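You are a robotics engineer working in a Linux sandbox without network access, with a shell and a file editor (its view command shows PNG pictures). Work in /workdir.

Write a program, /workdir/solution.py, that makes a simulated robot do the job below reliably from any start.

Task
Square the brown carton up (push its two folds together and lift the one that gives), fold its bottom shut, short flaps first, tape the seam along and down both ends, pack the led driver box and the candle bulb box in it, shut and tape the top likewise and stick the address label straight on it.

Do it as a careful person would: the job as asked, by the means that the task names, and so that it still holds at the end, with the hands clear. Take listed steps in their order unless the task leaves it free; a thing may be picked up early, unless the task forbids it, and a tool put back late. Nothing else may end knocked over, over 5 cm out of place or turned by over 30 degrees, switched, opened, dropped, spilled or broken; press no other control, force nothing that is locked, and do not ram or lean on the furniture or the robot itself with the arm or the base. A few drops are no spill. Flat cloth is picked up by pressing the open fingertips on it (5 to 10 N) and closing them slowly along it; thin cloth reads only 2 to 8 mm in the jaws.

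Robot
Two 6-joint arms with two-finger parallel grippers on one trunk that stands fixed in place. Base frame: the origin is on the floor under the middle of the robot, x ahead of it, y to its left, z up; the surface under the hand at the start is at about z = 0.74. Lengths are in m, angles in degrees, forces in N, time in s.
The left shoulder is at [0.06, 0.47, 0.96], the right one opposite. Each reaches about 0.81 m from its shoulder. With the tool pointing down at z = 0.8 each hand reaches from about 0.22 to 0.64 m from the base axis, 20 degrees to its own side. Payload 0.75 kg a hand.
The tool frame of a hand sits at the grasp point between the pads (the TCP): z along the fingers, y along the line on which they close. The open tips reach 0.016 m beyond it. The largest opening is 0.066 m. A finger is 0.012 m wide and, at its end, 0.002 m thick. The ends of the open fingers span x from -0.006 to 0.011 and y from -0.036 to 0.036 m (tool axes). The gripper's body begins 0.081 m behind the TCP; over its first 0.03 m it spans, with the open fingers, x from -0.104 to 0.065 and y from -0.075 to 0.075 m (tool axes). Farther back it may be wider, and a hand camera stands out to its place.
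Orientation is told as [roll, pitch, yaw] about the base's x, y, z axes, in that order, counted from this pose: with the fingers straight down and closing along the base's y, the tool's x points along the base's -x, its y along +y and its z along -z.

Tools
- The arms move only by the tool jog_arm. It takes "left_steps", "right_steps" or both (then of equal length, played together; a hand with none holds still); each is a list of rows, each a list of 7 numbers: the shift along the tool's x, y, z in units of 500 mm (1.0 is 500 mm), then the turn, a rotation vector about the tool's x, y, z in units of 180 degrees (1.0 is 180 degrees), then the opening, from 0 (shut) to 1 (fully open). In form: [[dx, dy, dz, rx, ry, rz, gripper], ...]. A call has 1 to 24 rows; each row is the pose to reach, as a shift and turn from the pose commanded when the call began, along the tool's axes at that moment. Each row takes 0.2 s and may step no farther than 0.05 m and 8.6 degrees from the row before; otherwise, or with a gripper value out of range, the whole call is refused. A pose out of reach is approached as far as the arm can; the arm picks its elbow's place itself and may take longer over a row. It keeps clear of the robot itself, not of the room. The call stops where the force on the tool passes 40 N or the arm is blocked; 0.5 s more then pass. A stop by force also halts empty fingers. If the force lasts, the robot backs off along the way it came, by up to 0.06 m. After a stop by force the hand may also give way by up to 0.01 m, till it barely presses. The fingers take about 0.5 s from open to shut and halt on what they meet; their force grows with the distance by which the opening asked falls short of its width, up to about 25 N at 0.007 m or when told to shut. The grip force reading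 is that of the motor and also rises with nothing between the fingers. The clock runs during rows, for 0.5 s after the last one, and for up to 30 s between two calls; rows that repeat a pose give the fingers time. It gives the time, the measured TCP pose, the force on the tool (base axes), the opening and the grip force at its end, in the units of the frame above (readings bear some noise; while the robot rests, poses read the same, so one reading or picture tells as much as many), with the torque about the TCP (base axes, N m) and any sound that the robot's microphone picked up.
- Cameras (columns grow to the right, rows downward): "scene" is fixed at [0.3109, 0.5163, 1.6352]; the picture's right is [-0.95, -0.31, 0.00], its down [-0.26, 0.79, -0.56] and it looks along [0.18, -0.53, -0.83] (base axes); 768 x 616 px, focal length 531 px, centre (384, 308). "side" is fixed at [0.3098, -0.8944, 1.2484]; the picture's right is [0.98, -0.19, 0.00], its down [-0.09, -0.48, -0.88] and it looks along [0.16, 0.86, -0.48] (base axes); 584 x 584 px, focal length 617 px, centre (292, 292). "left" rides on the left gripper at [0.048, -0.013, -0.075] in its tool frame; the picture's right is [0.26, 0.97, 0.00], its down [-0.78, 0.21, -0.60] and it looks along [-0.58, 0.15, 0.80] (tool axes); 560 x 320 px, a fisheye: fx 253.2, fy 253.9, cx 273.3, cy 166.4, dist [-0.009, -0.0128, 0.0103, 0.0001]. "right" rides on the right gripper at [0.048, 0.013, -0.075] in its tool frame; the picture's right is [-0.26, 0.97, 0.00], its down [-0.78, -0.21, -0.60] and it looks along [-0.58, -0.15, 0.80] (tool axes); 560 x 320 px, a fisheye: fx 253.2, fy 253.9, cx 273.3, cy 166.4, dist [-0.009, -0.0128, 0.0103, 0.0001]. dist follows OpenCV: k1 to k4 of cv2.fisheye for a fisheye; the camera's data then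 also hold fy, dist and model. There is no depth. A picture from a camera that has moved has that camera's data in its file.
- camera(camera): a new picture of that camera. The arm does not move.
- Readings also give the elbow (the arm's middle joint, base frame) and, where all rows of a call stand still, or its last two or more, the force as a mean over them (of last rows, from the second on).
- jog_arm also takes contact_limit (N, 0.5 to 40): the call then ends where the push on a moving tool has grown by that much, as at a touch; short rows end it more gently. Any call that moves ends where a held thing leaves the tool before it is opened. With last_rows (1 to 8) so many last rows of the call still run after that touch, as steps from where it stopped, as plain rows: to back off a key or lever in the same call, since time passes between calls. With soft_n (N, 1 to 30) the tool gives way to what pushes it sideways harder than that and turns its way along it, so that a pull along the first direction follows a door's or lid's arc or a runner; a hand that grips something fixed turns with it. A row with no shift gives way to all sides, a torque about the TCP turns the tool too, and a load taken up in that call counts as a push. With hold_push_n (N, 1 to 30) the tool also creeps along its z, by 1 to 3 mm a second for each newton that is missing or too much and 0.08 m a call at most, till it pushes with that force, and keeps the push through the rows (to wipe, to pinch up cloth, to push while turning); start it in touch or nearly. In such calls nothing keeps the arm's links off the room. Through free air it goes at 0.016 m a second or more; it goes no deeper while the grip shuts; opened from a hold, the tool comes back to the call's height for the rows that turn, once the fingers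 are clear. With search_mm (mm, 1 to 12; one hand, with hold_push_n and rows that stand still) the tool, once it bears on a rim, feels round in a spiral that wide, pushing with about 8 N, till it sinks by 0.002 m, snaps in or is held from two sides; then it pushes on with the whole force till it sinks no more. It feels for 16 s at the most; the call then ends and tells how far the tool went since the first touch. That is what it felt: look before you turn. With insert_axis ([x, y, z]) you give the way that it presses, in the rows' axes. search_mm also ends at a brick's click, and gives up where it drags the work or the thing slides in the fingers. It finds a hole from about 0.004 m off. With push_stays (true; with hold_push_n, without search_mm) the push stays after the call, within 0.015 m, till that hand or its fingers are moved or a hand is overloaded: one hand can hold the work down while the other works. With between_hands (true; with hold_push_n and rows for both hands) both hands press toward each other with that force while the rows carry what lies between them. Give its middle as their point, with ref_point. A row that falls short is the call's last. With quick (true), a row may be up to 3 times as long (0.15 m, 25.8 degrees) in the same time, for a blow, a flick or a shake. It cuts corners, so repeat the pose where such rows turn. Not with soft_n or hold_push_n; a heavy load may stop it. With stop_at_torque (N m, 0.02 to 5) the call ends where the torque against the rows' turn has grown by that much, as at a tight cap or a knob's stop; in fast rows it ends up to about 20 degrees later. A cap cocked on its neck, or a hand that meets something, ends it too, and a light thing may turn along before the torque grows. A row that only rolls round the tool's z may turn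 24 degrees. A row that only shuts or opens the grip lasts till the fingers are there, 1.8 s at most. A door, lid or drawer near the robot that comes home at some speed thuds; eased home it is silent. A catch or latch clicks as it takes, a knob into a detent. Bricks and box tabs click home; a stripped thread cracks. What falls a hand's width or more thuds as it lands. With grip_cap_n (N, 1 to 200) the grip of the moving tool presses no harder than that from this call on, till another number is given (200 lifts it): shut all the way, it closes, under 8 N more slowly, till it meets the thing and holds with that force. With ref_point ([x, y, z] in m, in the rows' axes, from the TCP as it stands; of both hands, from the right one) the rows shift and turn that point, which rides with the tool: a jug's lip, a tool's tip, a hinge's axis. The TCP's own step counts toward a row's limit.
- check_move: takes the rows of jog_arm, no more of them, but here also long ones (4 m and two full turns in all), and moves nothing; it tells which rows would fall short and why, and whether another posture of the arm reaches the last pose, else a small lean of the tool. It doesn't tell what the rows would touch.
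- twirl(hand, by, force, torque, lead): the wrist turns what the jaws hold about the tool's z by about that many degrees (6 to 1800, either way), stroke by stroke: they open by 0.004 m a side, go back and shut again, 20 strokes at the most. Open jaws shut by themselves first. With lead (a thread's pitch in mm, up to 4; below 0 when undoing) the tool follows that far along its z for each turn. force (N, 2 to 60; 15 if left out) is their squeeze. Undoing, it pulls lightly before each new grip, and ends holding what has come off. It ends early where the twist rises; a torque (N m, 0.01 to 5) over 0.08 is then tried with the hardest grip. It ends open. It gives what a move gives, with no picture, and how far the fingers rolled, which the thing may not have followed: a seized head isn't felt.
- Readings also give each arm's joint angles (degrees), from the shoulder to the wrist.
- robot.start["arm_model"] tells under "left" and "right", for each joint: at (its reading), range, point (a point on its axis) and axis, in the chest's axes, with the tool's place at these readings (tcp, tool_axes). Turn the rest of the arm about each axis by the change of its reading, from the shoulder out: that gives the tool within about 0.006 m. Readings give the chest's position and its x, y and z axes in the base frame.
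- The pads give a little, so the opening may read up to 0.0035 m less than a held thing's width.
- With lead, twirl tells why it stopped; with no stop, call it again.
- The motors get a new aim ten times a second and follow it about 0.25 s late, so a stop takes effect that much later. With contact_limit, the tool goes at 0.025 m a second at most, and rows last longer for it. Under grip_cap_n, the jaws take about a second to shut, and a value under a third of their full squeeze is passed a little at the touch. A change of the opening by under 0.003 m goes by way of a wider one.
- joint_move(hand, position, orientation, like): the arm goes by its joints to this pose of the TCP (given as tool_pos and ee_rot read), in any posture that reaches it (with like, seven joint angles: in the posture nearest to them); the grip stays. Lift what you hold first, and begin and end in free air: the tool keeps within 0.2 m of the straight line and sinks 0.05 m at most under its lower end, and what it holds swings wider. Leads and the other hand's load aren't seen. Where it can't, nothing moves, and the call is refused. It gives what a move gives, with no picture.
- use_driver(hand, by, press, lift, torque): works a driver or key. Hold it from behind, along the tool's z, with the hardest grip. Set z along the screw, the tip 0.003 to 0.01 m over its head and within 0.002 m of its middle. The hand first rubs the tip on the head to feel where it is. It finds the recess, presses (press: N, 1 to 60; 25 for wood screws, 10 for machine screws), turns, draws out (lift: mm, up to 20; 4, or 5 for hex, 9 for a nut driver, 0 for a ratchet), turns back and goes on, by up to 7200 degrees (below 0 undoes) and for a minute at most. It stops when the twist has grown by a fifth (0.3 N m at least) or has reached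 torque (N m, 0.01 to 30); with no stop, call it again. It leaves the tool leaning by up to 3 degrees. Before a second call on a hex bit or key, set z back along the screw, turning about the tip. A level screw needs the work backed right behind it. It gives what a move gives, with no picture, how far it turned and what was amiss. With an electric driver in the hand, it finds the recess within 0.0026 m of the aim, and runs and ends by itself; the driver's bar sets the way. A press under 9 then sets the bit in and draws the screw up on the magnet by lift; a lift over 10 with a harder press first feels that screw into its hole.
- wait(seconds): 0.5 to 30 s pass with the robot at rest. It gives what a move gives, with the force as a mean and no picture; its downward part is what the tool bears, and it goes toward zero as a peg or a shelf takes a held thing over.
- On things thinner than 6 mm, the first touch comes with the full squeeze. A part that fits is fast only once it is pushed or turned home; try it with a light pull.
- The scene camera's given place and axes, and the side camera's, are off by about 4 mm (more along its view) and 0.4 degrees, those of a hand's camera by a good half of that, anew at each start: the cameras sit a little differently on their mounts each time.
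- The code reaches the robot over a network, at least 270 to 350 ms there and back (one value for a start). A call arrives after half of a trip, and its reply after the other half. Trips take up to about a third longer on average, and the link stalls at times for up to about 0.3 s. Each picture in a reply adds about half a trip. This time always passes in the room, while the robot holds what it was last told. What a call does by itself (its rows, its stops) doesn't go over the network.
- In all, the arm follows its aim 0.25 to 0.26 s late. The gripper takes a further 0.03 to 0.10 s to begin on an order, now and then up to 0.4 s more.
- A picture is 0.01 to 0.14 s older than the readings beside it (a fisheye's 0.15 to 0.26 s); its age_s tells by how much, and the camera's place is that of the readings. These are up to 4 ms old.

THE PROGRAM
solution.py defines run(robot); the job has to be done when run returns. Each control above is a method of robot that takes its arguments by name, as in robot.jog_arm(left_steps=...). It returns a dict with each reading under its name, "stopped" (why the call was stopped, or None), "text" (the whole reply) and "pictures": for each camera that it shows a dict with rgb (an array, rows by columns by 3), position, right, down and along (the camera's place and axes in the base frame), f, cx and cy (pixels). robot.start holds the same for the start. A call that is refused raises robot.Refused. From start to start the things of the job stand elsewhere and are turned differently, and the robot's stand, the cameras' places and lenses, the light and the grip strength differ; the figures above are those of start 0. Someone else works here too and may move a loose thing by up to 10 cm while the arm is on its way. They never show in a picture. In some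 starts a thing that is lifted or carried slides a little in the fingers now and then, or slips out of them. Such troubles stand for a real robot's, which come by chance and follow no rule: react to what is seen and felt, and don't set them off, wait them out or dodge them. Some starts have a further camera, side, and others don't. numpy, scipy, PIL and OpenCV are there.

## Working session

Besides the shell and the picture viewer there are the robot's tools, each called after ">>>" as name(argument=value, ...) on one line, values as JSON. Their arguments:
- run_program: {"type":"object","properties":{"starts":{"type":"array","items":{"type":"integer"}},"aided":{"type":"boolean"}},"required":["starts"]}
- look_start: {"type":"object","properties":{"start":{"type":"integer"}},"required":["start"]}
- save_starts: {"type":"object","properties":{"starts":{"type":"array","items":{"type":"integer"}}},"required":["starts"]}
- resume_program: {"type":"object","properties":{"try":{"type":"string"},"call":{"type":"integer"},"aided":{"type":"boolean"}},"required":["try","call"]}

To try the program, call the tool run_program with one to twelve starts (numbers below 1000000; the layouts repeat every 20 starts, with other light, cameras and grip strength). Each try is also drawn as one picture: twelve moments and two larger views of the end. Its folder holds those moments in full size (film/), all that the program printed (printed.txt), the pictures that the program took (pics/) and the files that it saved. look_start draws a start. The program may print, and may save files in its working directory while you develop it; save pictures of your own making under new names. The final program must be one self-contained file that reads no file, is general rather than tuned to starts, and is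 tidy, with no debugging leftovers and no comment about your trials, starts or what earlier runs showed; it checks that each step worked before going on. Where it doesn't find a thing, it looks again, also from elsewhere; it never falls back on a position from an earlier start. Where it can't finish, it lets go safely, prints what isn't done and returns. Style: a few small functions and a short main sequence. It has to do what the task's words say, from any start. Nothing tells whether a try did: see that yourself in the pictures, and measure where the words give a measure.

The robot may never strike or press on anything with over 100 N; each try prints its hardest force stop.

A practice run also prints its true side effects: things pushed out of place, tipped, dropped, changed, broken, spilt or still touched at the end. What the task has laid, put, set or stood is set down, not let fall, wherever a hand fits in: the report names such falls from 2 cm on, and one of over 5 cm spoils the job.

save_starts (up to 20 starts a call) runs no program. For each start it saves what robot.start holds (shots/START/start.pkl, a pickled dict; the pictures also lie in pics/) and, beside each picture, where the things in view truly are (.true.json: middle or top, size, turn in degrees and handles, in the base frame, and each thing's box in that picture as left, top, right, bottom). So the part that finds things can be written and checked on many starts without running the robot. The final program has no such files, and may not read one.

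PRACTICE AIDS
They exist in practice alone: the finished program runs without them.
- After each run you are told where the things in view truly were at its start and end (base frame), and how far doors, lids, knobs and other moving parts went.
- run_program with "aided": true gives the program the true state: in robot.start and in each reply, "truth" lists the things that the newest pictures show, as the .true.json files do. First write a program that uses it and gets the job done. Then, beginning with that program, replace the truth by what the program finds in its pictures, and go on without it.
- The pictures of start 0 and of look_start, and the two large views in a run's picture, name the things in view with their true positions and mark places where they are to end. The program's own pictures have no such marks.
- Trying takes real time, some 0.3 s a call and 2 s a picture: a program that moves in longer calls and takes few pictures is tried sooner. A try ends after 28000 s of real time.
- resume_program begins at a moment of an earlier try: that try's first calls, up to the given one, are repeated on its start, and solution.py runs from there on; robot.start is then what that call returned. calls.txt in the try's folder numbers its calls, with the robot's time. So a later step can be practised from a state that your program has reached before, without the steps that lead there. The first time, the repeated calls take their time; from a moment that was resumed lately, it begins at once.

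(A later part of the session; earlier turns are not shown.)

View /workdir/v/m1.png

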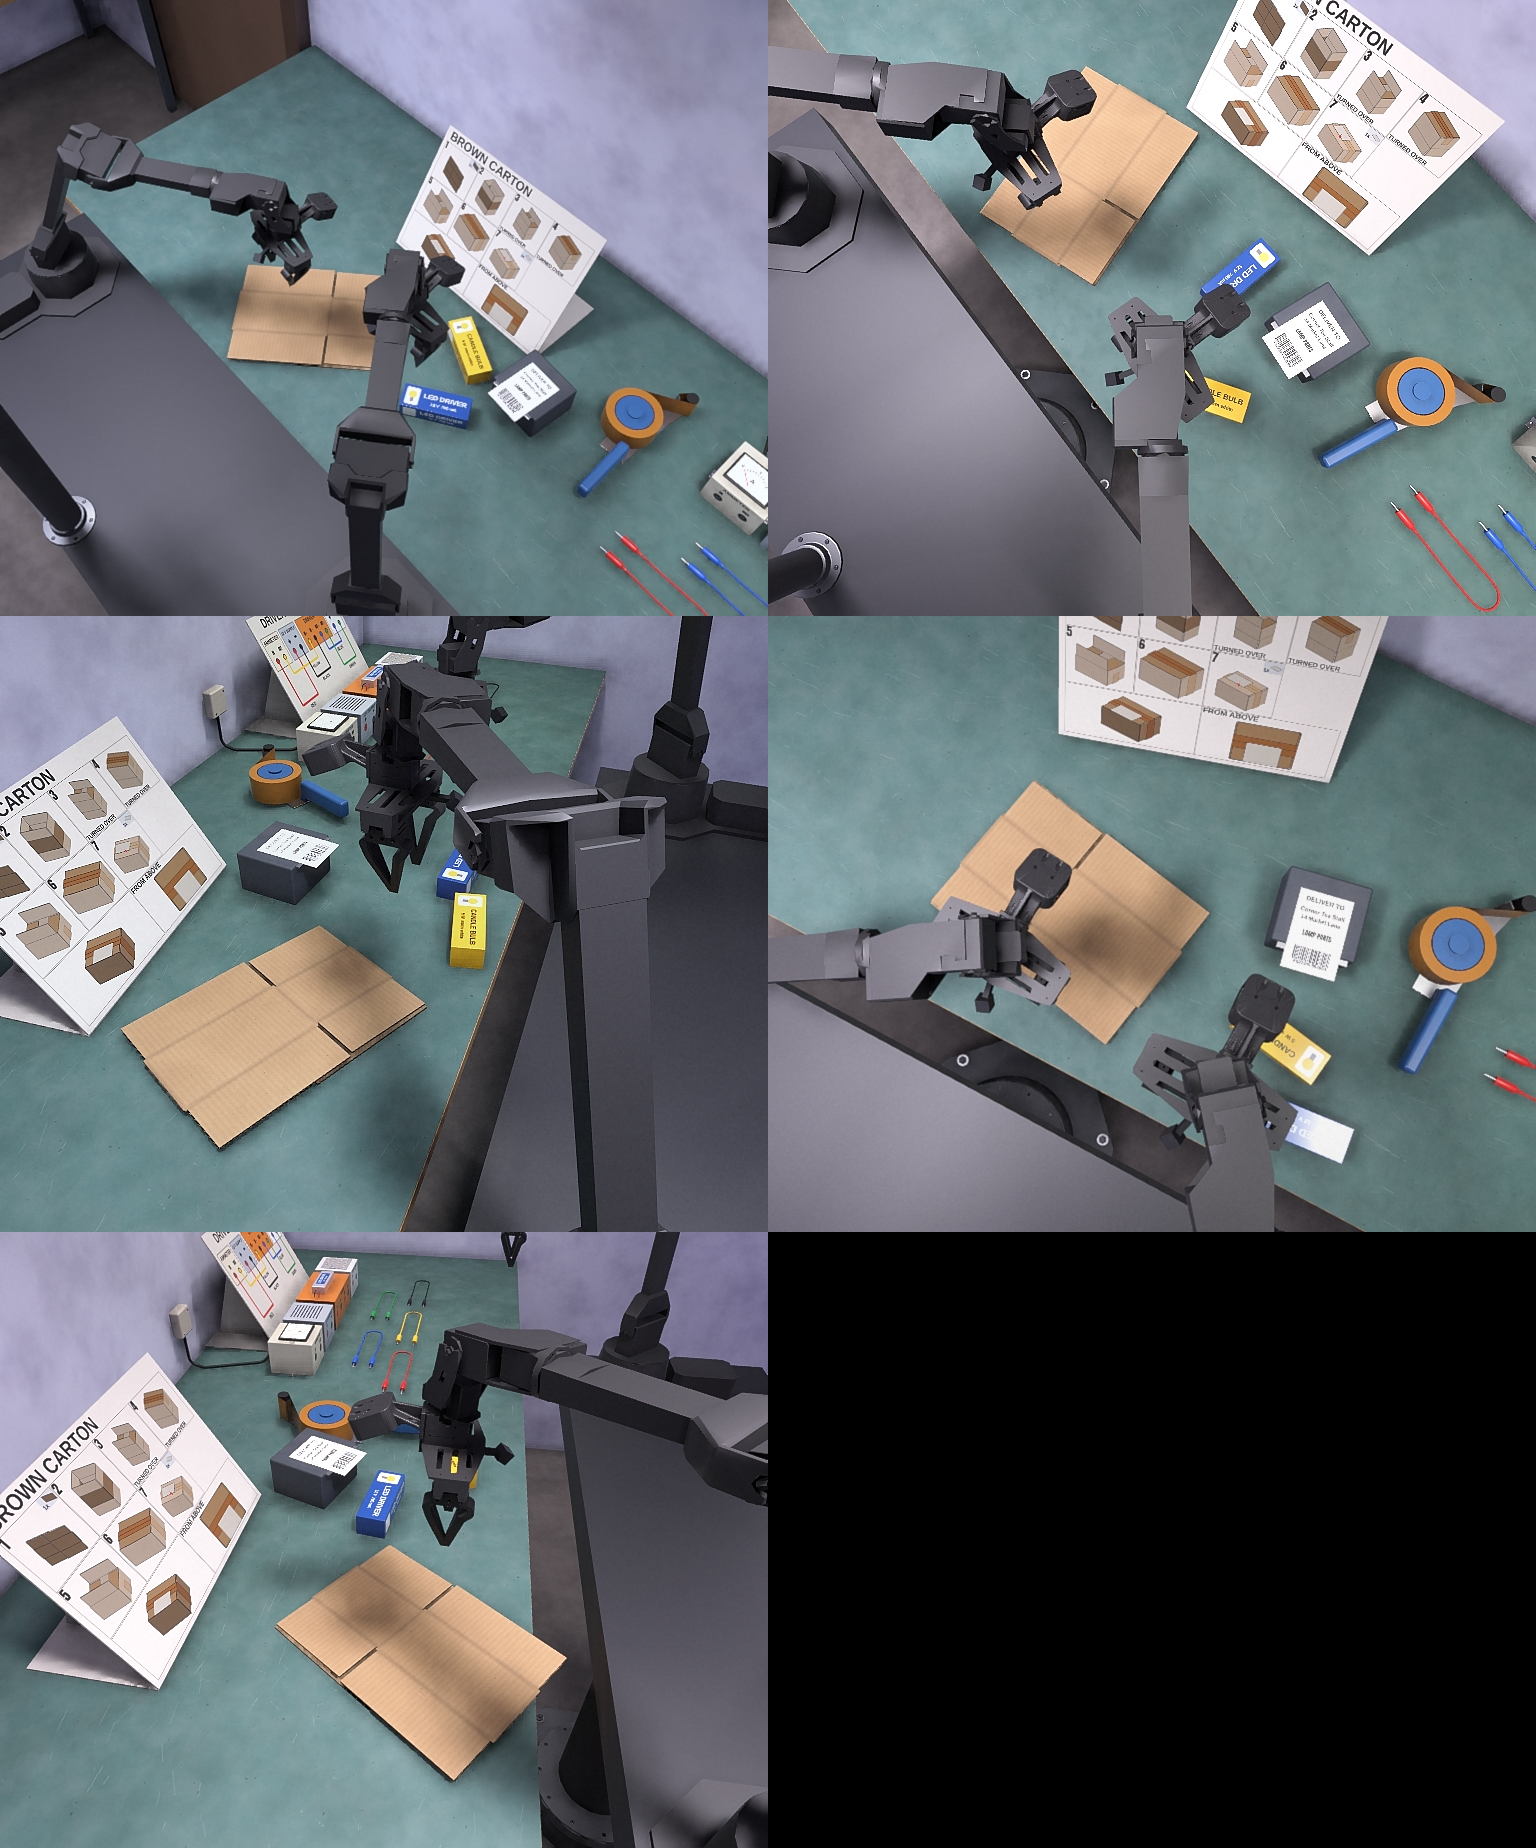

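View /workdir/v/m2.png

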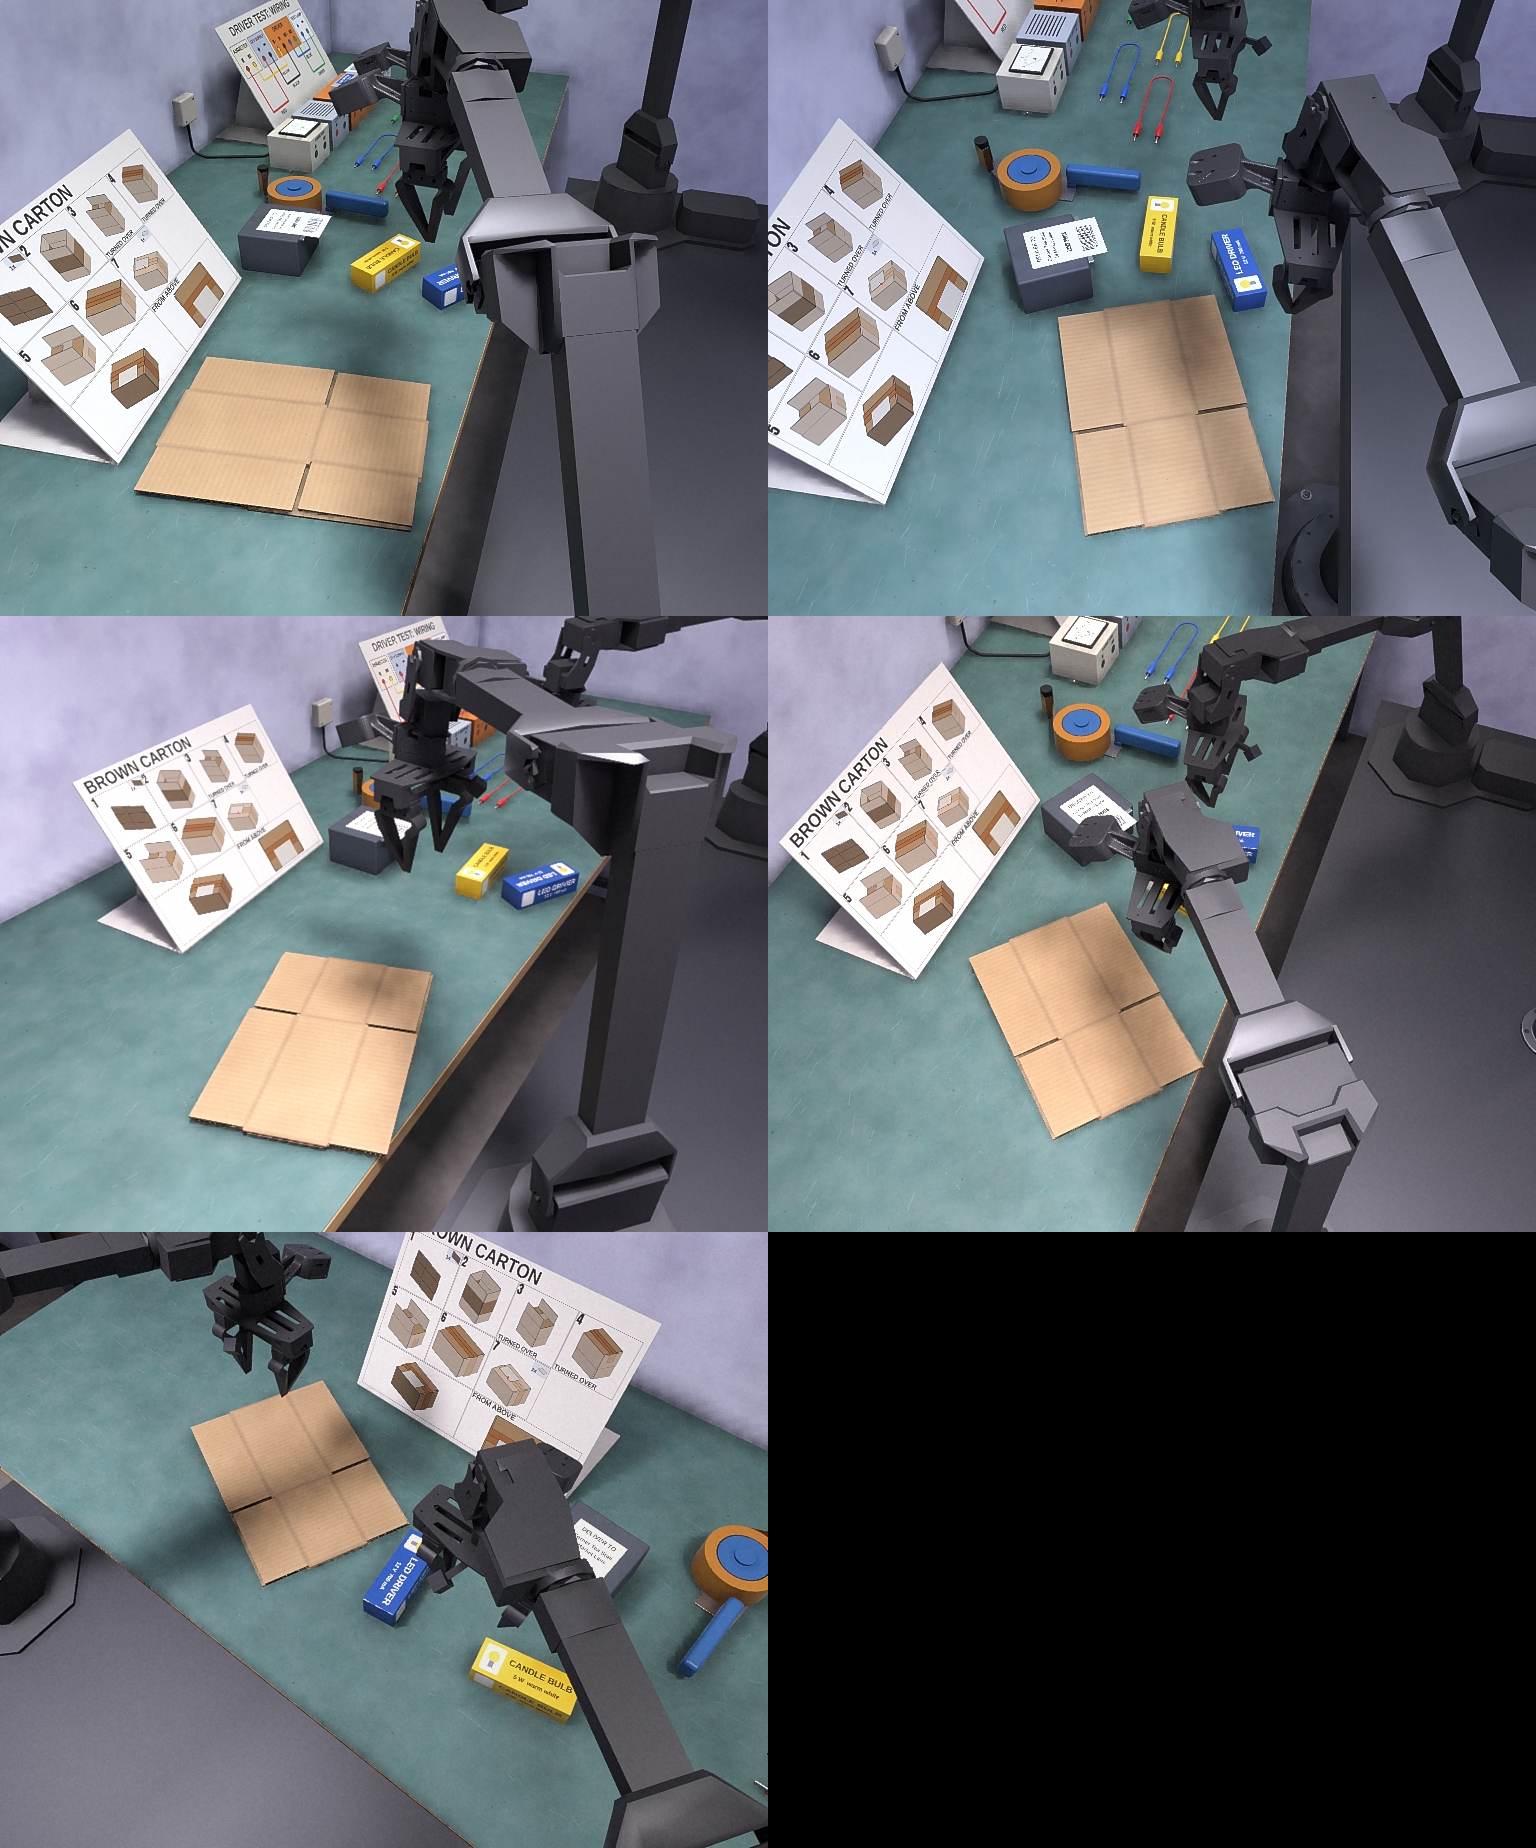

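View /workdir/v/m3.png

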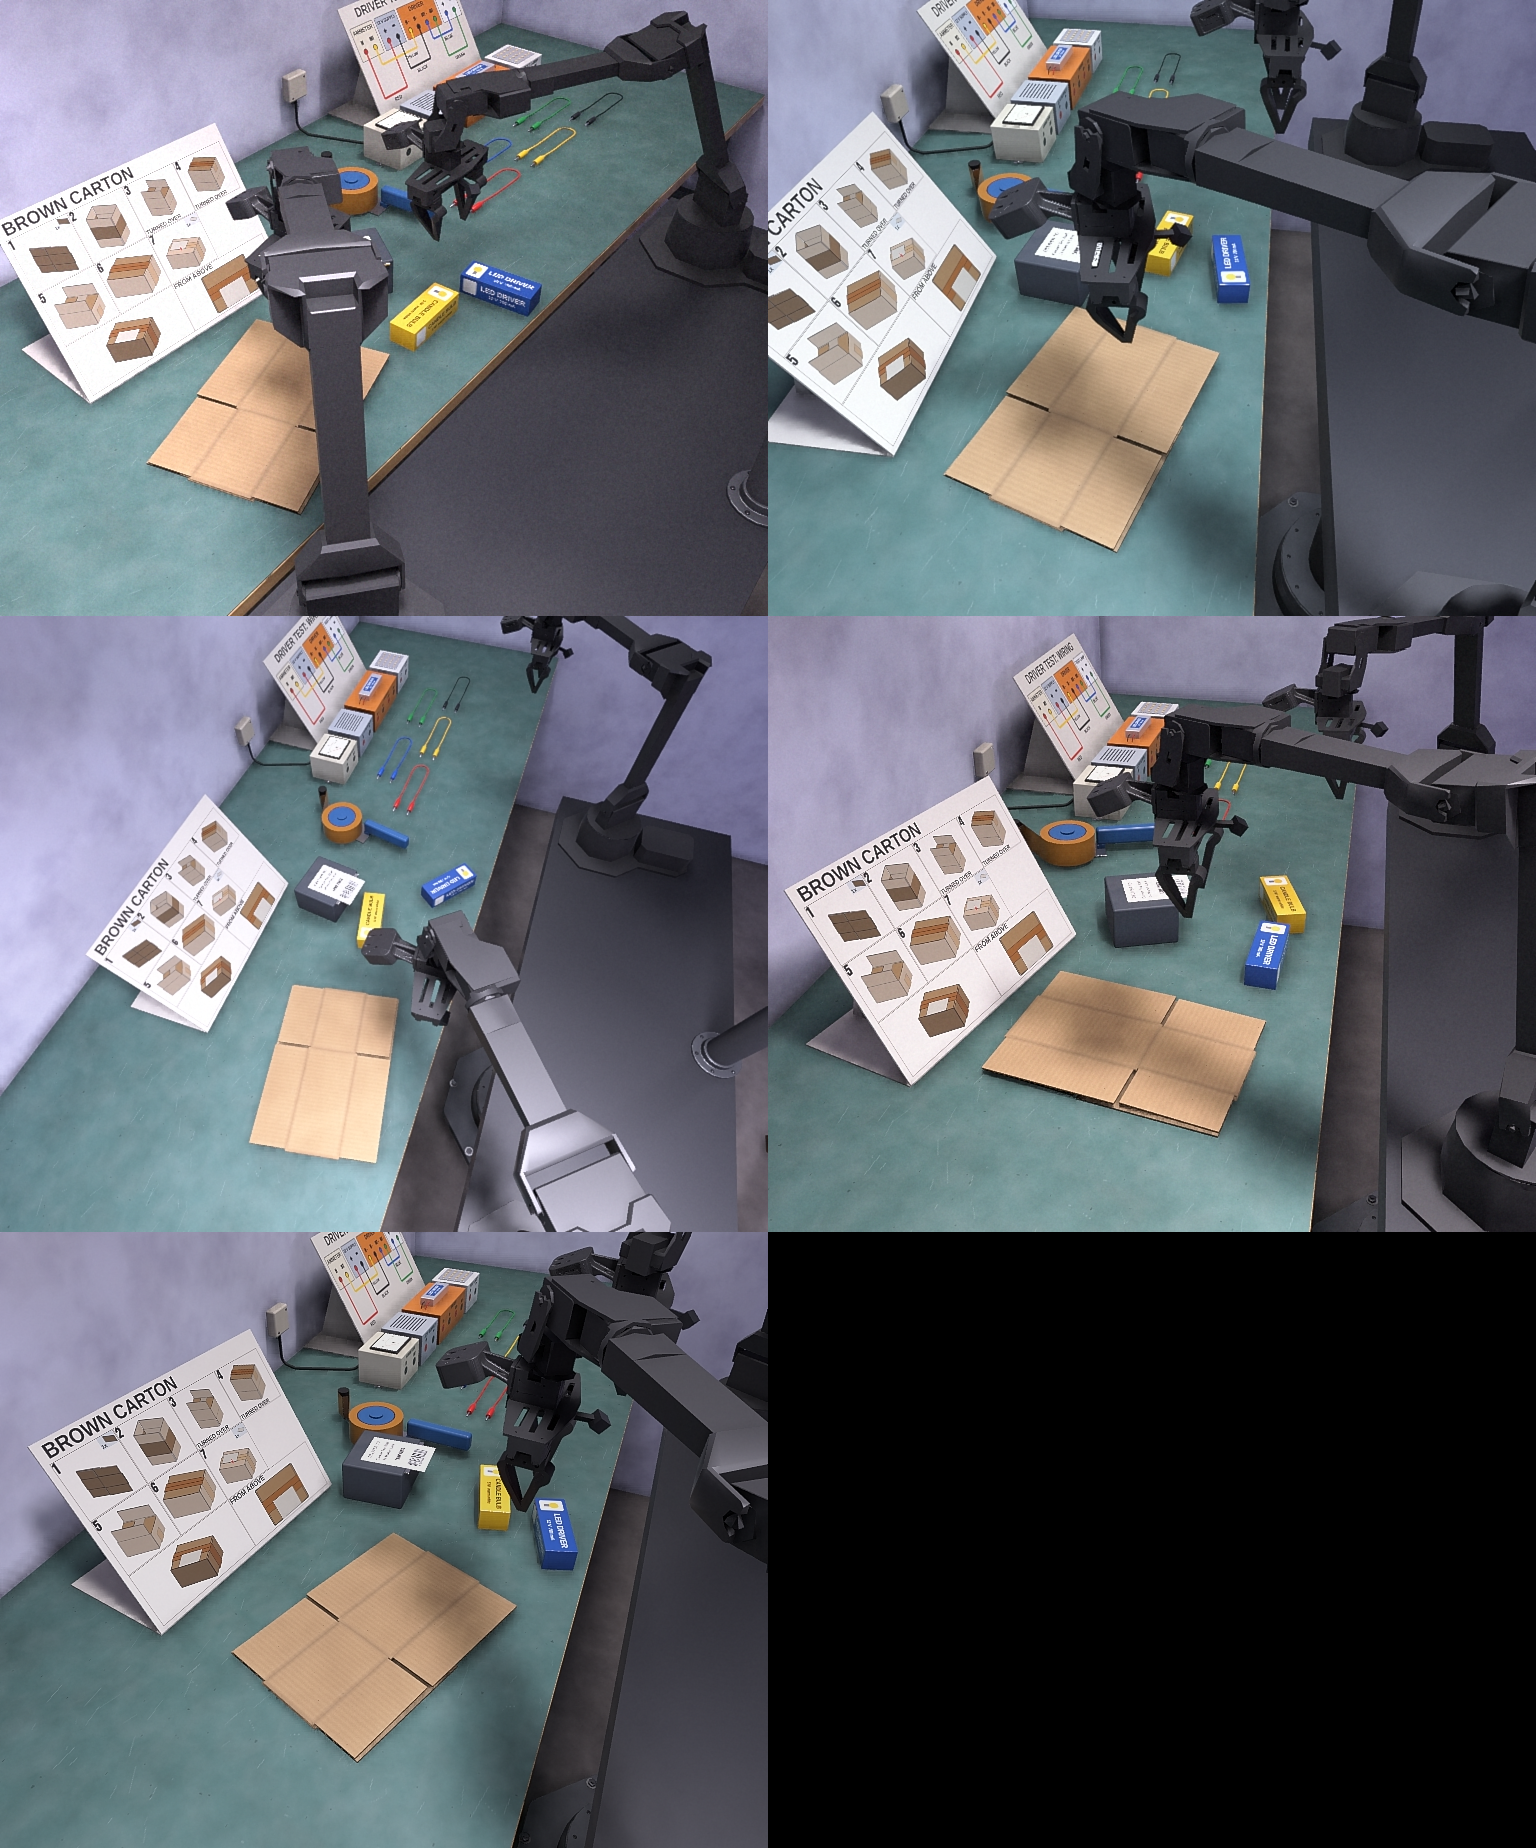

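```bash
cd /workdir; cat > solution.py <<'E'
import numpy as np, time, os, sys
from scipy.spatial.transform import Rotation as Rot
R0=np.diag([-1.,1,-1])
def run(robot):
    print(os.getcwd(), dir(robot))
    print([t for t in robot.start.get('truth',[]) if 'gun' in t['name'] or 'label' in t['name']])
    t=time.time()
    r=robot.check_move(right_steps=[[0,0,0.1,0,0,0,1]]); print(r)
    r=robot.check_move(right_steps=[[-1,0,0.1,0,0,0,1]]); print(r)
    r=robot.joint_move(hand='left',position=[0.35,0.45,1.0],orientation=[0,0,0]); print(r['text'],time.time()-t)
    r=robot.joint_move(hand='right',position=[0.50,-0.36,0.92],orientation=[0,0,0]); print(r['text'],time.time()-t)
    r=robot.camera(camera='right'); print(r['text'],r.keys(),time.time()-t)
    r=robot.jog_arm(right_steps=[[-0.05,0,0,0,0,0,1],[-0.1,0,0,0,0,0,1]]); print(r['text'],r.keys(),r['pictures'].keys(),time.time()-t)
    r=robot.joint_move(hand='right',position=[0.64,-0.34,0.86],orientation=[0,-20,0]); print(r['text'],time.time()-t)
    r=robot.camera(camera='right')
    r=robot.camera(camera='scene')
    r=robot.camera(camera='side')
    print([t for t in r.get('truth',[]) if 'gun' in t['name'] or 'label' in t['name']])
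    r=robot.joint_move(hand='right',position=[0.50,-0.12,0.90],orientation=[0,0,0]); print(r['text'],time.time()-t)
    r=robot.camera(camera='right')
E
```

```text
(no output)
```

>>> run_program(starts=[4], aided=true)

```text
start 4: the program ran to its end; ended at 11 s after 12 calls; force stops 0; side effects: none; picture: runs/002_start4/film.png
truly, at the start (base frame, m): brown carton middle [0.454, 0.242, 0.742], turned -23.0 degrees; led driver box middle [0.339, -0.249, 0.76], turned 137.0 degrees; brown carton inside top [0.437, 0.201, 0.813], turned -23.0 degrees; candle bulb box middle [0.468, -0.105, 0.76], turned -86.0 degrees; address label middle [0.588, -0.107, 0.815], turned -117.0 degrees; brown carton left bottom flap middle [0.394, 0.178, 0.748], turned to 0.0 degrees (shut 90.0, open 0.0); brown carton front bottom flap middle [0.42, 0.162, 0.742], turned to 0.0 degrees (shut 90.0, open 0.0); brown carton left wall middle [0.427, 0.254, 0.748], turned to 2.0 degrees (shut 90.0, open 0.0); brown carton back bottom flap middle [0.549, 0.107, 0.751], turned to 0.0 degrees (shut 90.0, open 0.0); label feeder middle [0.611, -0.119, 0.777], turned -117.0 degrees; brown carton left top flap middle [0.459, 0.329, 0.748], turned to 0.0 degrees (shut 90.0, open 0.0); brown carton right bottom flap middle [0.578, 0.099, 0.744], turned to -0.0 degrees (shut 90.0, open 0.0); brown carton front top flap middle [0.488, 0.321, 0.742], turned to 0.0 degrees (shut 90.0, open 0.0); brown carton back wall middle [0.583, 0.187, 0.751], turned to 178.0 degrees (shut 90.0, open 0.0); brown carton back top flap middle [0.617, 0.266, 0.751], turned to 0.0 degrees (shut 90.0, open 0.0); blue tape gun middle [0.613, -0.334, 0.769], turned 5.0 degrees
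truly, at the end (base frame, m): brown carton middle [0.454, 0.242, 0.742], turned -23.0 degrees; led driver box middle [0.339, -0.249, 0.76], turned 137.0 degrees; brown carton inside top [0.437, 0.201, 0.813], turned -23.0 degrees; candle bulb box middle [0.468, -0.105, 0.76], turned -86.0 degrees; address label middle [0.588, -0.107, 0.815], turned -117.0 degrees; label feeder middle [0.611, -0.119, 0.777], turned -117.0 degrees; blue tape gun middle [0.613, -0.334, 0.769], turned 5.0 degrees; brown carton back bottom flap middle [0.549, 0.107, 0.751], turned to 0.0 degrees (shut 90.0, open 0.0); brown carton right bottom flap middle [0.578, 0.099, 0.744], turned to -0.0 degrees (shut 90.0, open 0.0); brown carton left top flap middle [0.459, 0.329, 0.748], turned to 0.0 degrees (shut 90.0, open 0.0); brown carton front top flap middle [0.488, 0.321, 0.742], turned to 0.0 degrees (shut 90.0, open 0.0); brown carton left wall middle [0.427, 0.254, 0.748], turned to 2.0 degrees (shut 90.0, open 0.0); brown carton front bottom flap middle [0.42, 0.162, 0.742], turned to 0.0 degrees (shut 90.0, open 0.0); brown carton left bottom flap middle [0.394, 0.178, 0.748], turned to 0.0 degrees (shut 90.0, open 0.0); brown carton back wall middle [0.583, 0.187, 0.751], turned to 178.0 degrees (shut 90.0, open 0.0); red banana plug middle [0.519, -0.461, 0.746], turned 0.0 degrees
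truly, parts that move: brown carton left bottom flap turns from 90 (shut) to 0 (open) degrees: 0 at the start, 0 to 0 on the way, 0 at the end; brown carton front bottom flap turns from 90 (shut) to 0 (open) degrees: 0 at the start, 0 to 0 on the way, 0 at the end; brown carton left wall turns from 90 (shut) to 0 (open) degrees: 2 at the start, 2 to 2 on the way, 2 at the end; brown carton back bottom flap turns from 90 (shut) to 0 (open) degrees: 0 at the start, 0 to 0 on the way, 0 at the end; brown carton left top flap turns from 90 (shut) to 0 (open) degrees: 0 at the start, 0 to 0 on the way, 0 at the end; brown carton right bottom flap turns from 90 (shut) to 0 (open) degrees: -0 at the start, -0 to -0 on the way, -0 at the end; brown carton front top flap turns from 90 (shut) to 0 (open) degrees: 0 at the start, 0 to 0 on the way, 0 at the end; brown carton back wall turns from 90 (shut) to 0 (open) degrees: 178 at the start, 178 to 178 on the way, 178 at the end
ints allow a turn about the tool's z of: [160.0, -180.0]
chest position: [0.0, -0.0, 0.96]
chest axes: [[1.0, 0.0, 0.0], [0.0, 1.0, 0.0], [0.0, 0.0, 1.0]] dict_keys(['stopped', 'text', 'time', 'left_tool_pos', 'left_ee_rot', 'left_ft_force', 'left_ft_torque', 'left_grip_width', 'left_gripper_force', 'left_joint angles', 'left_elbow', 'right_tool_pos', 'right_ee_rot', 'right_ft_force', 'right_ft_torque', 'right_grip_width', 'right_gripper_force', 'right_joint angles', 'right_elbow', "right joints allow a turn about the tool's z of", 'chest position', 'chest axes', 'truth', 'pictures']) dict_keys([]) 5.517397880554199
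time: 7.6
left_tool_pos: [0.3496, 0.4496, 0.9943]
left_ee_rot: [0.1, 1.0, 0.0]
left_ft_force: [6.3, -1.1, 0.9]
left_ft_torque: [0.04, 0.14, 0.06]
left_grip_width: 0.066
left_gripper_force: 0.1
left_joint angles: [4.1, -10.8, 0.0, 114.6, -0.1, 77.2, 4.1]
left_elbow: [0.0622, 0.4702, 1.266]
right_tool_pos: [0.6347, -0.3422, 0.8508]
right_ee_rot: [-0.4, -18.6, 0.0]
right_ft_force: [-8.3, -2.2, 1.8]
right_ft_torque: [0.06, 0.14, -0.01]
right_grip_width: 0.066
right_gripper_force: 0.2
right_joint angles: [14.2, 42.1, 0.0, 67.9, -6.2, 52.2, 17.2]
right_elbow: [0.2978, -0.4101, 1.1429]
chest position: [0.0, -0.0, 0.96]
chest axes: [[1.0, 0.0, 0.0], [0.0, 1.0, 0.0], [0.0, 0.0, 1.0]] 6.818613052368164
[{'name': 'address label', 'centre': [0.588, -0.107, 0.815], 'size': [0.076, 0.114, 0.0], 'yaw': -117.0, 'tilt': 0, 'foot_top_z': [0.814, 0.816]}, {'name': 'blue tape gun', 'centre': [0.613, -0.334, 0.769], 'size': [0.307, 0.125, 0.058], 'yaw': 5.0, 'tilt': 0, 'foot_top_z': [0.74, 0.798], 'handles': [[0.521, -0.36, 0.769]]}, {'name': 'label feeder', 'centre': [0.611, -0.119, 0.777], 'size': [0.12, 0.118, 0.075], 'yaw': -117.0, 'tilt': 0, 'foot_top_z': [0.74, 0.815]}]
time: 10.7
left_tool_pos: [0.3493, 0.4497, 0.9942]
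left_ee_rot: [0.1, 1.0, 0.1]
left_ft_force: [5.7, -1.0, 1.1]
left_ft_torque: [0.05, 0.14, 0.04]
left_grip_width: 0.066
left_gripper_force: 0.1
left_joint angles: [4.1, -10.8, 0.0, 114.7, 0.0, 77.2, 4.1]
left_elbow: [0.0622, 0.4702, 1.266]
right_tool_pos: [0.4962, -0.1204, 0.8913]
right_ee_rot: [-0.8, 0.8, 0.4]
right_ft_force: [-10.6, -8.6, -0.7]
right_ft_torque: [0.05, -0.18, 0.01]
right_grip_width: 0.066
right_gripper_force: 0.1
right_joint angles: [38.7, 48.4, 0.0, 46.1, -0.1, 86.6, 38.3]
right_elbow: [0.2661, -0.3049, 1.115]
chest position: [0.0, -0.0, 0.96]
chest axes: [[1.0, 0.0, 0.0], [0.0, 1.0, 0.0], [0.0, 0.0, 1.0]] 11.578089475631714
```

```bash
cd /workdir; ls -R runs/002_start4; head -c 3000 runs/002_start4/printed.txt; cat runs/002_start4/calls.txt
```

```text
runs/002_start4:
calls.txt
film
film.png
pics
printed.txt
solution.py

runs/002_start4/film:
00_0s.png
01_0s.png
02_6s.png
03_6s.png
04_6s.png
05_6s.png
06_8s.png
07_8s.png
08_8s.png
09_8s.png
10_11s.png
11_11s.png

runs/002_start4/pics:
000_left.json
000_left.png
000_right.json
000_right.png
000_scene.json
000_scene.png
000_side.json
000_side.png
005_right.json
005_right.png
009_right.json
009_right.png
010_scene.json
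010_scene.png
011_side.json
011_side.png
013_right.json
013_right.png
/workdir/runs/002_start4 ['Refused', '__class__', '__delattr__', '__dict__', '__dir__', '__doc__', '__eq__', '__firstlineno__', '__format__', '__ge__', '__getattr__', '__getattribute__', '__getstate__', '__gt__', '__hash__', '__init__', '__init_subclass__', '__le__', '__lt__', '__module__', '__ne__', '__new__', '__reduce__', '__reduce_ex__', '__repr__', '__setattr__', '__sizeof__', '__static_attributes__', '__str__', '__subclasshook__', '__weakref__', '_answer', '_n', 'start']
[{'name': 'address label', 'centre': [0.588, -0.107, 0.815], 'size': [0.076, 0.114, 0.0], 'yaw': -117.0, 'tilt': 0, 'foot_top_z': [0.814, 0.816]}, {'name': 'label feeder', 'centre': [0.611, -0.119, 0.777], 'size': [0.12, 0.118, 0.075], 'yaw': -117.0, 'tilt': 0, 'foot_top_z': [0.74, 0.815]}, {'name': 'blue tape gun', 'centre': [0.613, -0.334, 0.769], 'size': [0.307, 0.125, 0.058], 'yaw': 5.0, 'tilt': 0, 'foot_top_z': [0.74, 0.798], 'handles': [[0.521, -0.36, 0.769]]}]
{'stopped': None, 'text': 'every row is in reach', 'every row is in reach': '', 'truth': [{'name': 'brown carton', 'centre': [0.454, 0.242, 0.742], 'size': [0.2, 0.101, 0.004], 'yaw': -23.0, 'tilt': 0, 'foot_top_z': [0.74, 0.743]}, {'name': 'led driver box', 'centre': [0.339, -0.249, 0.76], 'size': [0.135, 0.05, 0.04], 'yaw': 137.0, 'tilt': 0, 'foot_top_z': [0.74, 0.78]}, {'name': 'brown carton inside', 'top': [0.437, 0.201, 0.813], 'size': [0.188, 0.128], 'yaw': -23.0}, {'name': 'candle bulb box', 'centre': [0.468, -0.105, 0.76], 'size': [0.135, 0.05, 0.04], 'yaw': -86.0, 'tilt': 0, 'foot_top_z': [0.74, 0.78]}, {'name': 'address label', 'centre': [0.588, -0.107, 0.815], 'size': [0.076, 0.114, 0.0], 'yaw': -117.0, 'tilt': 0, 'foot_top_z': [0.814, 0.816]}, {'name': 'brown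 carton left bottom flap', 'centre': [0.394, 0.178, 0.748], 'handles': [[0.404, 0.144, 0.749]], 'moves': 'turns', 'axis': [0.92, -0.39, 0.03], 'pivot': [0.408, 0.211, 0.748], 'now': 0.0, 'shut_open': [90.0, 0.0]}, {'name': 'brown carton front bottom flap', 'centre': [0.42, 0.162, 0.742], 'handles': [[0.38, 0.15, 0.742]], 'moves': 'turns', 'axis': [-0.92, 0.39, 0.0], 'pivot': [0.434, 0.195, 0.742], 'now': 0.0, 'shut_open': [90.0, 0.0]}, {'name': 'brown carton left wall', 'centre': [0.427, 0.254, 0.748], 'moves': 'turns', 'axis': [-0.39, -0.92, 0.0], 'pivot': [0.491, 0.226, 0.749], 'now': 2.0, 'shut_open': [90.0, 0.0]}, {'name': 'brown carton back bottom flap', 'centre': [0.549, 0.107, 0.751], 'handles': [[0.568, 0.069, 0.751]], 'moves': 'turns', 'axis': [0.92, -0.39, 0.0], 'pivot': [0.563, 0.14, 0.751], 'now': 0.0, 'shut_open': [90.0, 0.0]}, {'name': 'label feeder', 'centre': [0.611, -0.119, 0.777], 'size': [0.12, 0.118, 0.075], 'yaw': -117.0, 'tilt': 0, 'foot_top_z': [0.74, 0.815]}, {'name': 'brown carton left top flap', 'centre': [0.459, 0.329, 0.748], 'handles': [[0.47, 0.354, 0.748]], 'moves': 'turns', 'axis': [-0.92, 0.39, -0.03], 'pivot': [0.445, 0.297, 0.748], 'now': 0.0, 'shut_open': [90.0, 0.0]}, {'name': 'brown carton right bottom flap'1 0.2 s check_move
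2 0.5 s check_move
3 2.5 s joint_move
4 4.3 s joint_move
5 4.7 s camera
6 6.0 s jog_arm
7 7.6 s joint_move
8 7.9 s camera
9 8.4 s camera
10 8.8 s camera
11 10.7 s joint_move
12 11.1 s camera
```

```bash
cd /workdir; cut -c1-260 runs/002_start4/printed.txt | sed -n 4,62p; cat > mont.py <<'E'
import sys
from PIL import Image
# mont.py out cols scale files...  (file may be path:x0,y0,x1,y1)
out,cols,sc=sys.argv[1],int(sys.argv[2]),float(sys.argv[3])
ims=[]
for f in sys.argv[4:]:
    p=f.split(':'); im=Image.open(p[0]).convert('RGB'); s=sc
    if len(p)>1 and p[1]: im=im.crop(tuple(int(v) for v in p[1].split(',')))
    if len(p)>2: s=float(p[2])
    ims.append(im.resize((int(im.width*s),int(im.height*s)),Image.LANCZOS))
w=max(i.width for i in ims)
rows=[ims[i:i+cols] for i in range(0,len(ims),cols)]
W=Image.new('RGB',(max(sum(i.width for i in r) for r in rows),sum(max(i.height for i in r) for r in rows)))
y=0
for r in rows:
    x=0
    for i in r: W.paste(i,(x,y)); x+=i.width
    y+=max(i.height for i in r)
W.save(out)
E
P=runs/002_start4/pics; python3 mont.py v/a.png 1 2 $P/005_right.png $P/009_right.png $P/013_right.png
```

```text
{'stopped': None, 'text': 'right hand would fall short: row 1 (row 1: the arm is stretched; short by 0.347 m and 0.0 degrees; no clear posture reaches the last pose from here)', 'right hand would fall short': 'row 1 (row 1: the arm is stretched; short by 0.347
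time: 2.5
left_tool_pos: [0.35, 0.4494, 0.9948]
left_ee_rot: [0.1, 1.0, 0.0]
left_ft_force: [6.8, -0.9, 2.6]
left_ft_torque: [0.03, 0.18, -0.02]
left_grip_width: 0.066
left_gripper_force: 0.0
left_joint angles: [4.1, -10.7, 0.0, 114.4, -0.1, 77.3, 4.1]
left_elbow: [0.0631, 0.4701, 1.2661]
right_tool_pos: [0.3296, -0.1256, 1.0285]
right_ee_rot: [-0.7, 0.5, 0.2]
right_ft_force: [-0.7, -1.0, 0.1]
right_ft_torque: [0.07, -0.08, 0.02]
right_grip_width: 0.066
right_gripper_force: 0.1
right_joint angles: [52.0, 16.2, 0.0, 74.5, 0.0, 90.3, 51.7]
right_elbow: [0.1471, -0.359, 1.2322]
chest position: [0.0, -0.0, 0.96]
chest axes: [[1.0, 0.0001, 0.0], [-0.0001, 1.0, 0.0], [0.0, 0.0, 1.0]] 1.8617665767669678
time: 4.3
left_tool_pos: [0.3496, 0.4494, 0.9946]
left_ee_rot: [0.1, 1.0, 0.0]
left_ft_force: [6.6, -0.6, 1.9]
left_ft_torque: [0.03, 0.19, 0.0]
left_grip_width: 0.066
left_gripper_force: 0.0
left_joint angles: [4.1, -10.7, 0.0, 114.5, -0.1, 77.2, 4.1]
left_elbow: [0.0631, 0.4701, 1.2661]
right_tool_pos: [0.4988, -0.3612, 0.9173]
right_ee_rot: [-0.1, 0.4, -0.2]
right_ft_force: [1.2, -0.2, 2.6]
right_ft_torque: [-0.01, 0.19, -0.05]
right_grip_width: 0.066
right_gripper_force: 0.0
right_joint angles: [13.9, 22.5, 0.0, 86.4, 0.0, 71.6, 14.1]
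right_elbow: [0.2249, -0.429, 1.2138]
chest position: [0.0, -0.0, 0.96]
chest axes: [[1.0, 0.0, 0.0], [0.0, 1.0, 0.0], [0.0, 0.0, 1.0]] 3.1774539947509766
taken dict_keys(['stopped', 'text', 'taken', 'truth', 'pictures']) 4.6285927295684814
time: 6.0
left_tool_pos: [0.3497, 0.4495, 0.9944]
left_ee_rot: [0.1, 1.0, 0.0]
left_ft_force: [5.6, -1.8, 1.2]
left_ft_torque: [0.06, 0.17, 0.03]
left_grip_width: 0.066
left_gripper_force: 0.0
left_joint angles: [4.1, -10.8, 0.0, 114.6, -0.1, 77.2, 4.1]
left_elbow: [0.0622, 0.4702, 1.266]
right_tool_pos: [0.5463, -0.3617, 0.9125]
right_ee_rot: [-0.2, 0.8, 0.0]
right_ft_force: [-10.0, -1.7, -1.1]
right_ft_torque: [0.07, -0.16, -0.07]
right_grip_width: 0.066
right_gripper_force: 0.0
right_joint angles: [12.6, 32.1, 0.0, 71.4, 0.0, 77.4, 12.5]
right_elbow: [0.265, -0.4241, 1.1831]
right joints allow a turn about the tool's z of: [160.0, -180.0]
chest position: [0.0, -0.0, 0.96]
```

View /workdir/v/a.png

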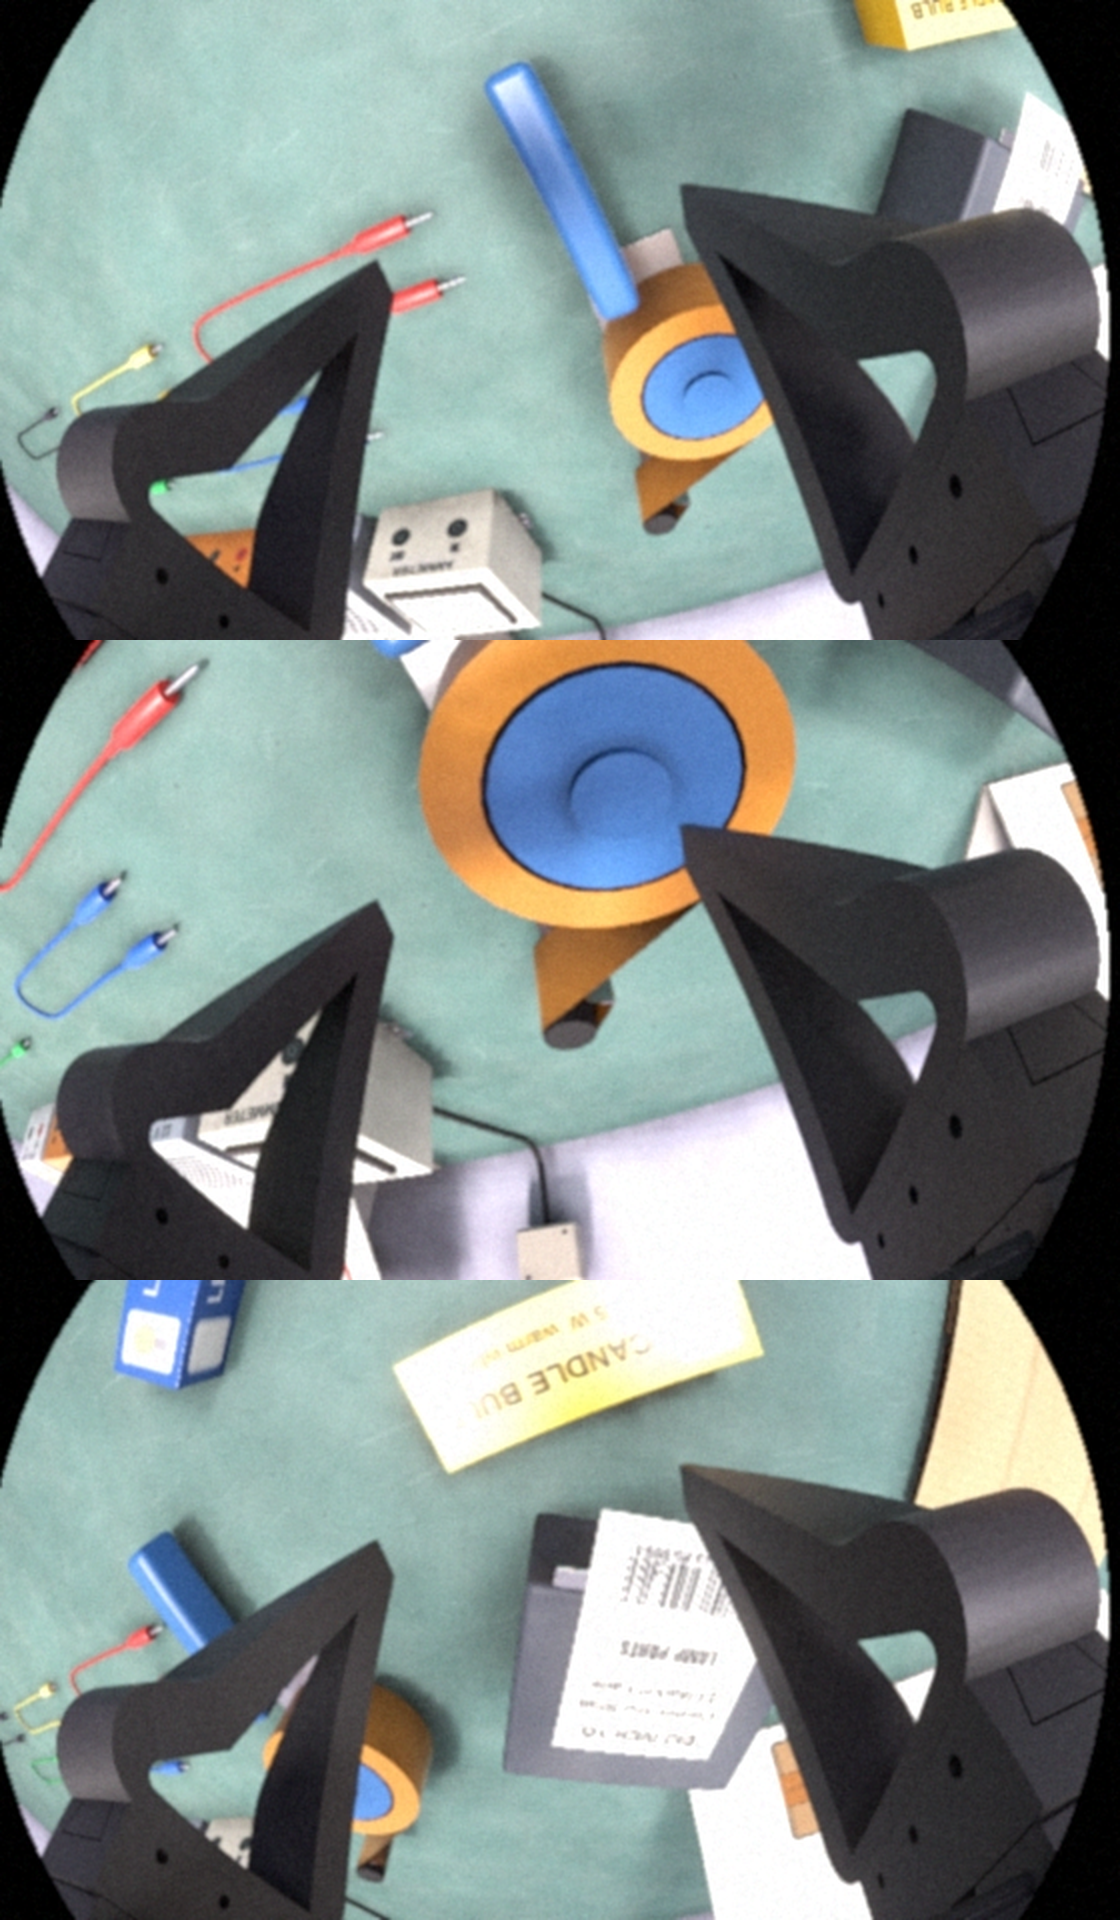

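```bash
cd /workdir; cat > crop3d.py <<'E'
import pickle,numpy as np,sys,json
from PIL import Image
def proj(p,P):
    d=np.asarray(P)-np.asarray(p['position']); z=d@np.asarray(p['along'])
    return p['cx']+p['f']*(d@np.asarray(p['right']))/z,p['cy']+p['f']*(d@np.asarray(p['down']))/z,z
if __name__=='__main__':
  for i in range(20):
    s=pickle.load(open(f'shots/{i}/start.pkl','rb'))
    T={}
    import glob
    for f in glob.glob(f'shots/{i}/pics/*.true.json'):
        for t in json.load(open(f))['things']: T[t['name']]=t
    c=np.array([0.66,T['address label']['centre'][1]-0.22,0.77])
    for cam in ['side','scene']:
        p=s['pictures'][cam]; u,v,z=proj(p,c)
        if 0<u<p['rgb'].shape[1] and 0<v<p['rgb'].shape[0]: print(i,cam,round(u),round(v),'mm/px',round(1000*z/p['f'],2))
E
python3 crop3d.py | sort -k6 -n | head -12; python3 mont.py v/a.png 2 2 runs/002_start4/pics/011_side.png:284,200,584,584 shots/3/pics/000_side.png:284,200,584,584 shots/6/pics/000_scene.png:500,300,768,500:2.4 shots/8/pics/000_scene.png:568,250,768,480:2.4
```

```text
0 side 529 450 mm/px 1.1
7 side 546 449 mm/px 1.17
17 side 548 439 mm/px 1.21
11 side 556 435 mm/px 1.27
14 scene 743 384 mm/px 1.38
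8 scene 709 346 mm/px 1.43
1 scene 727 441 mm/px 1.45
6 scene 673 418 mm/px 1.6
11 scene 298 169 mm/px 1.78
3 scene 320 198 mm/px 1.83
5 scene 637 450 mm/px 1.88
13 scene 330 127 mm/px 1.91
```

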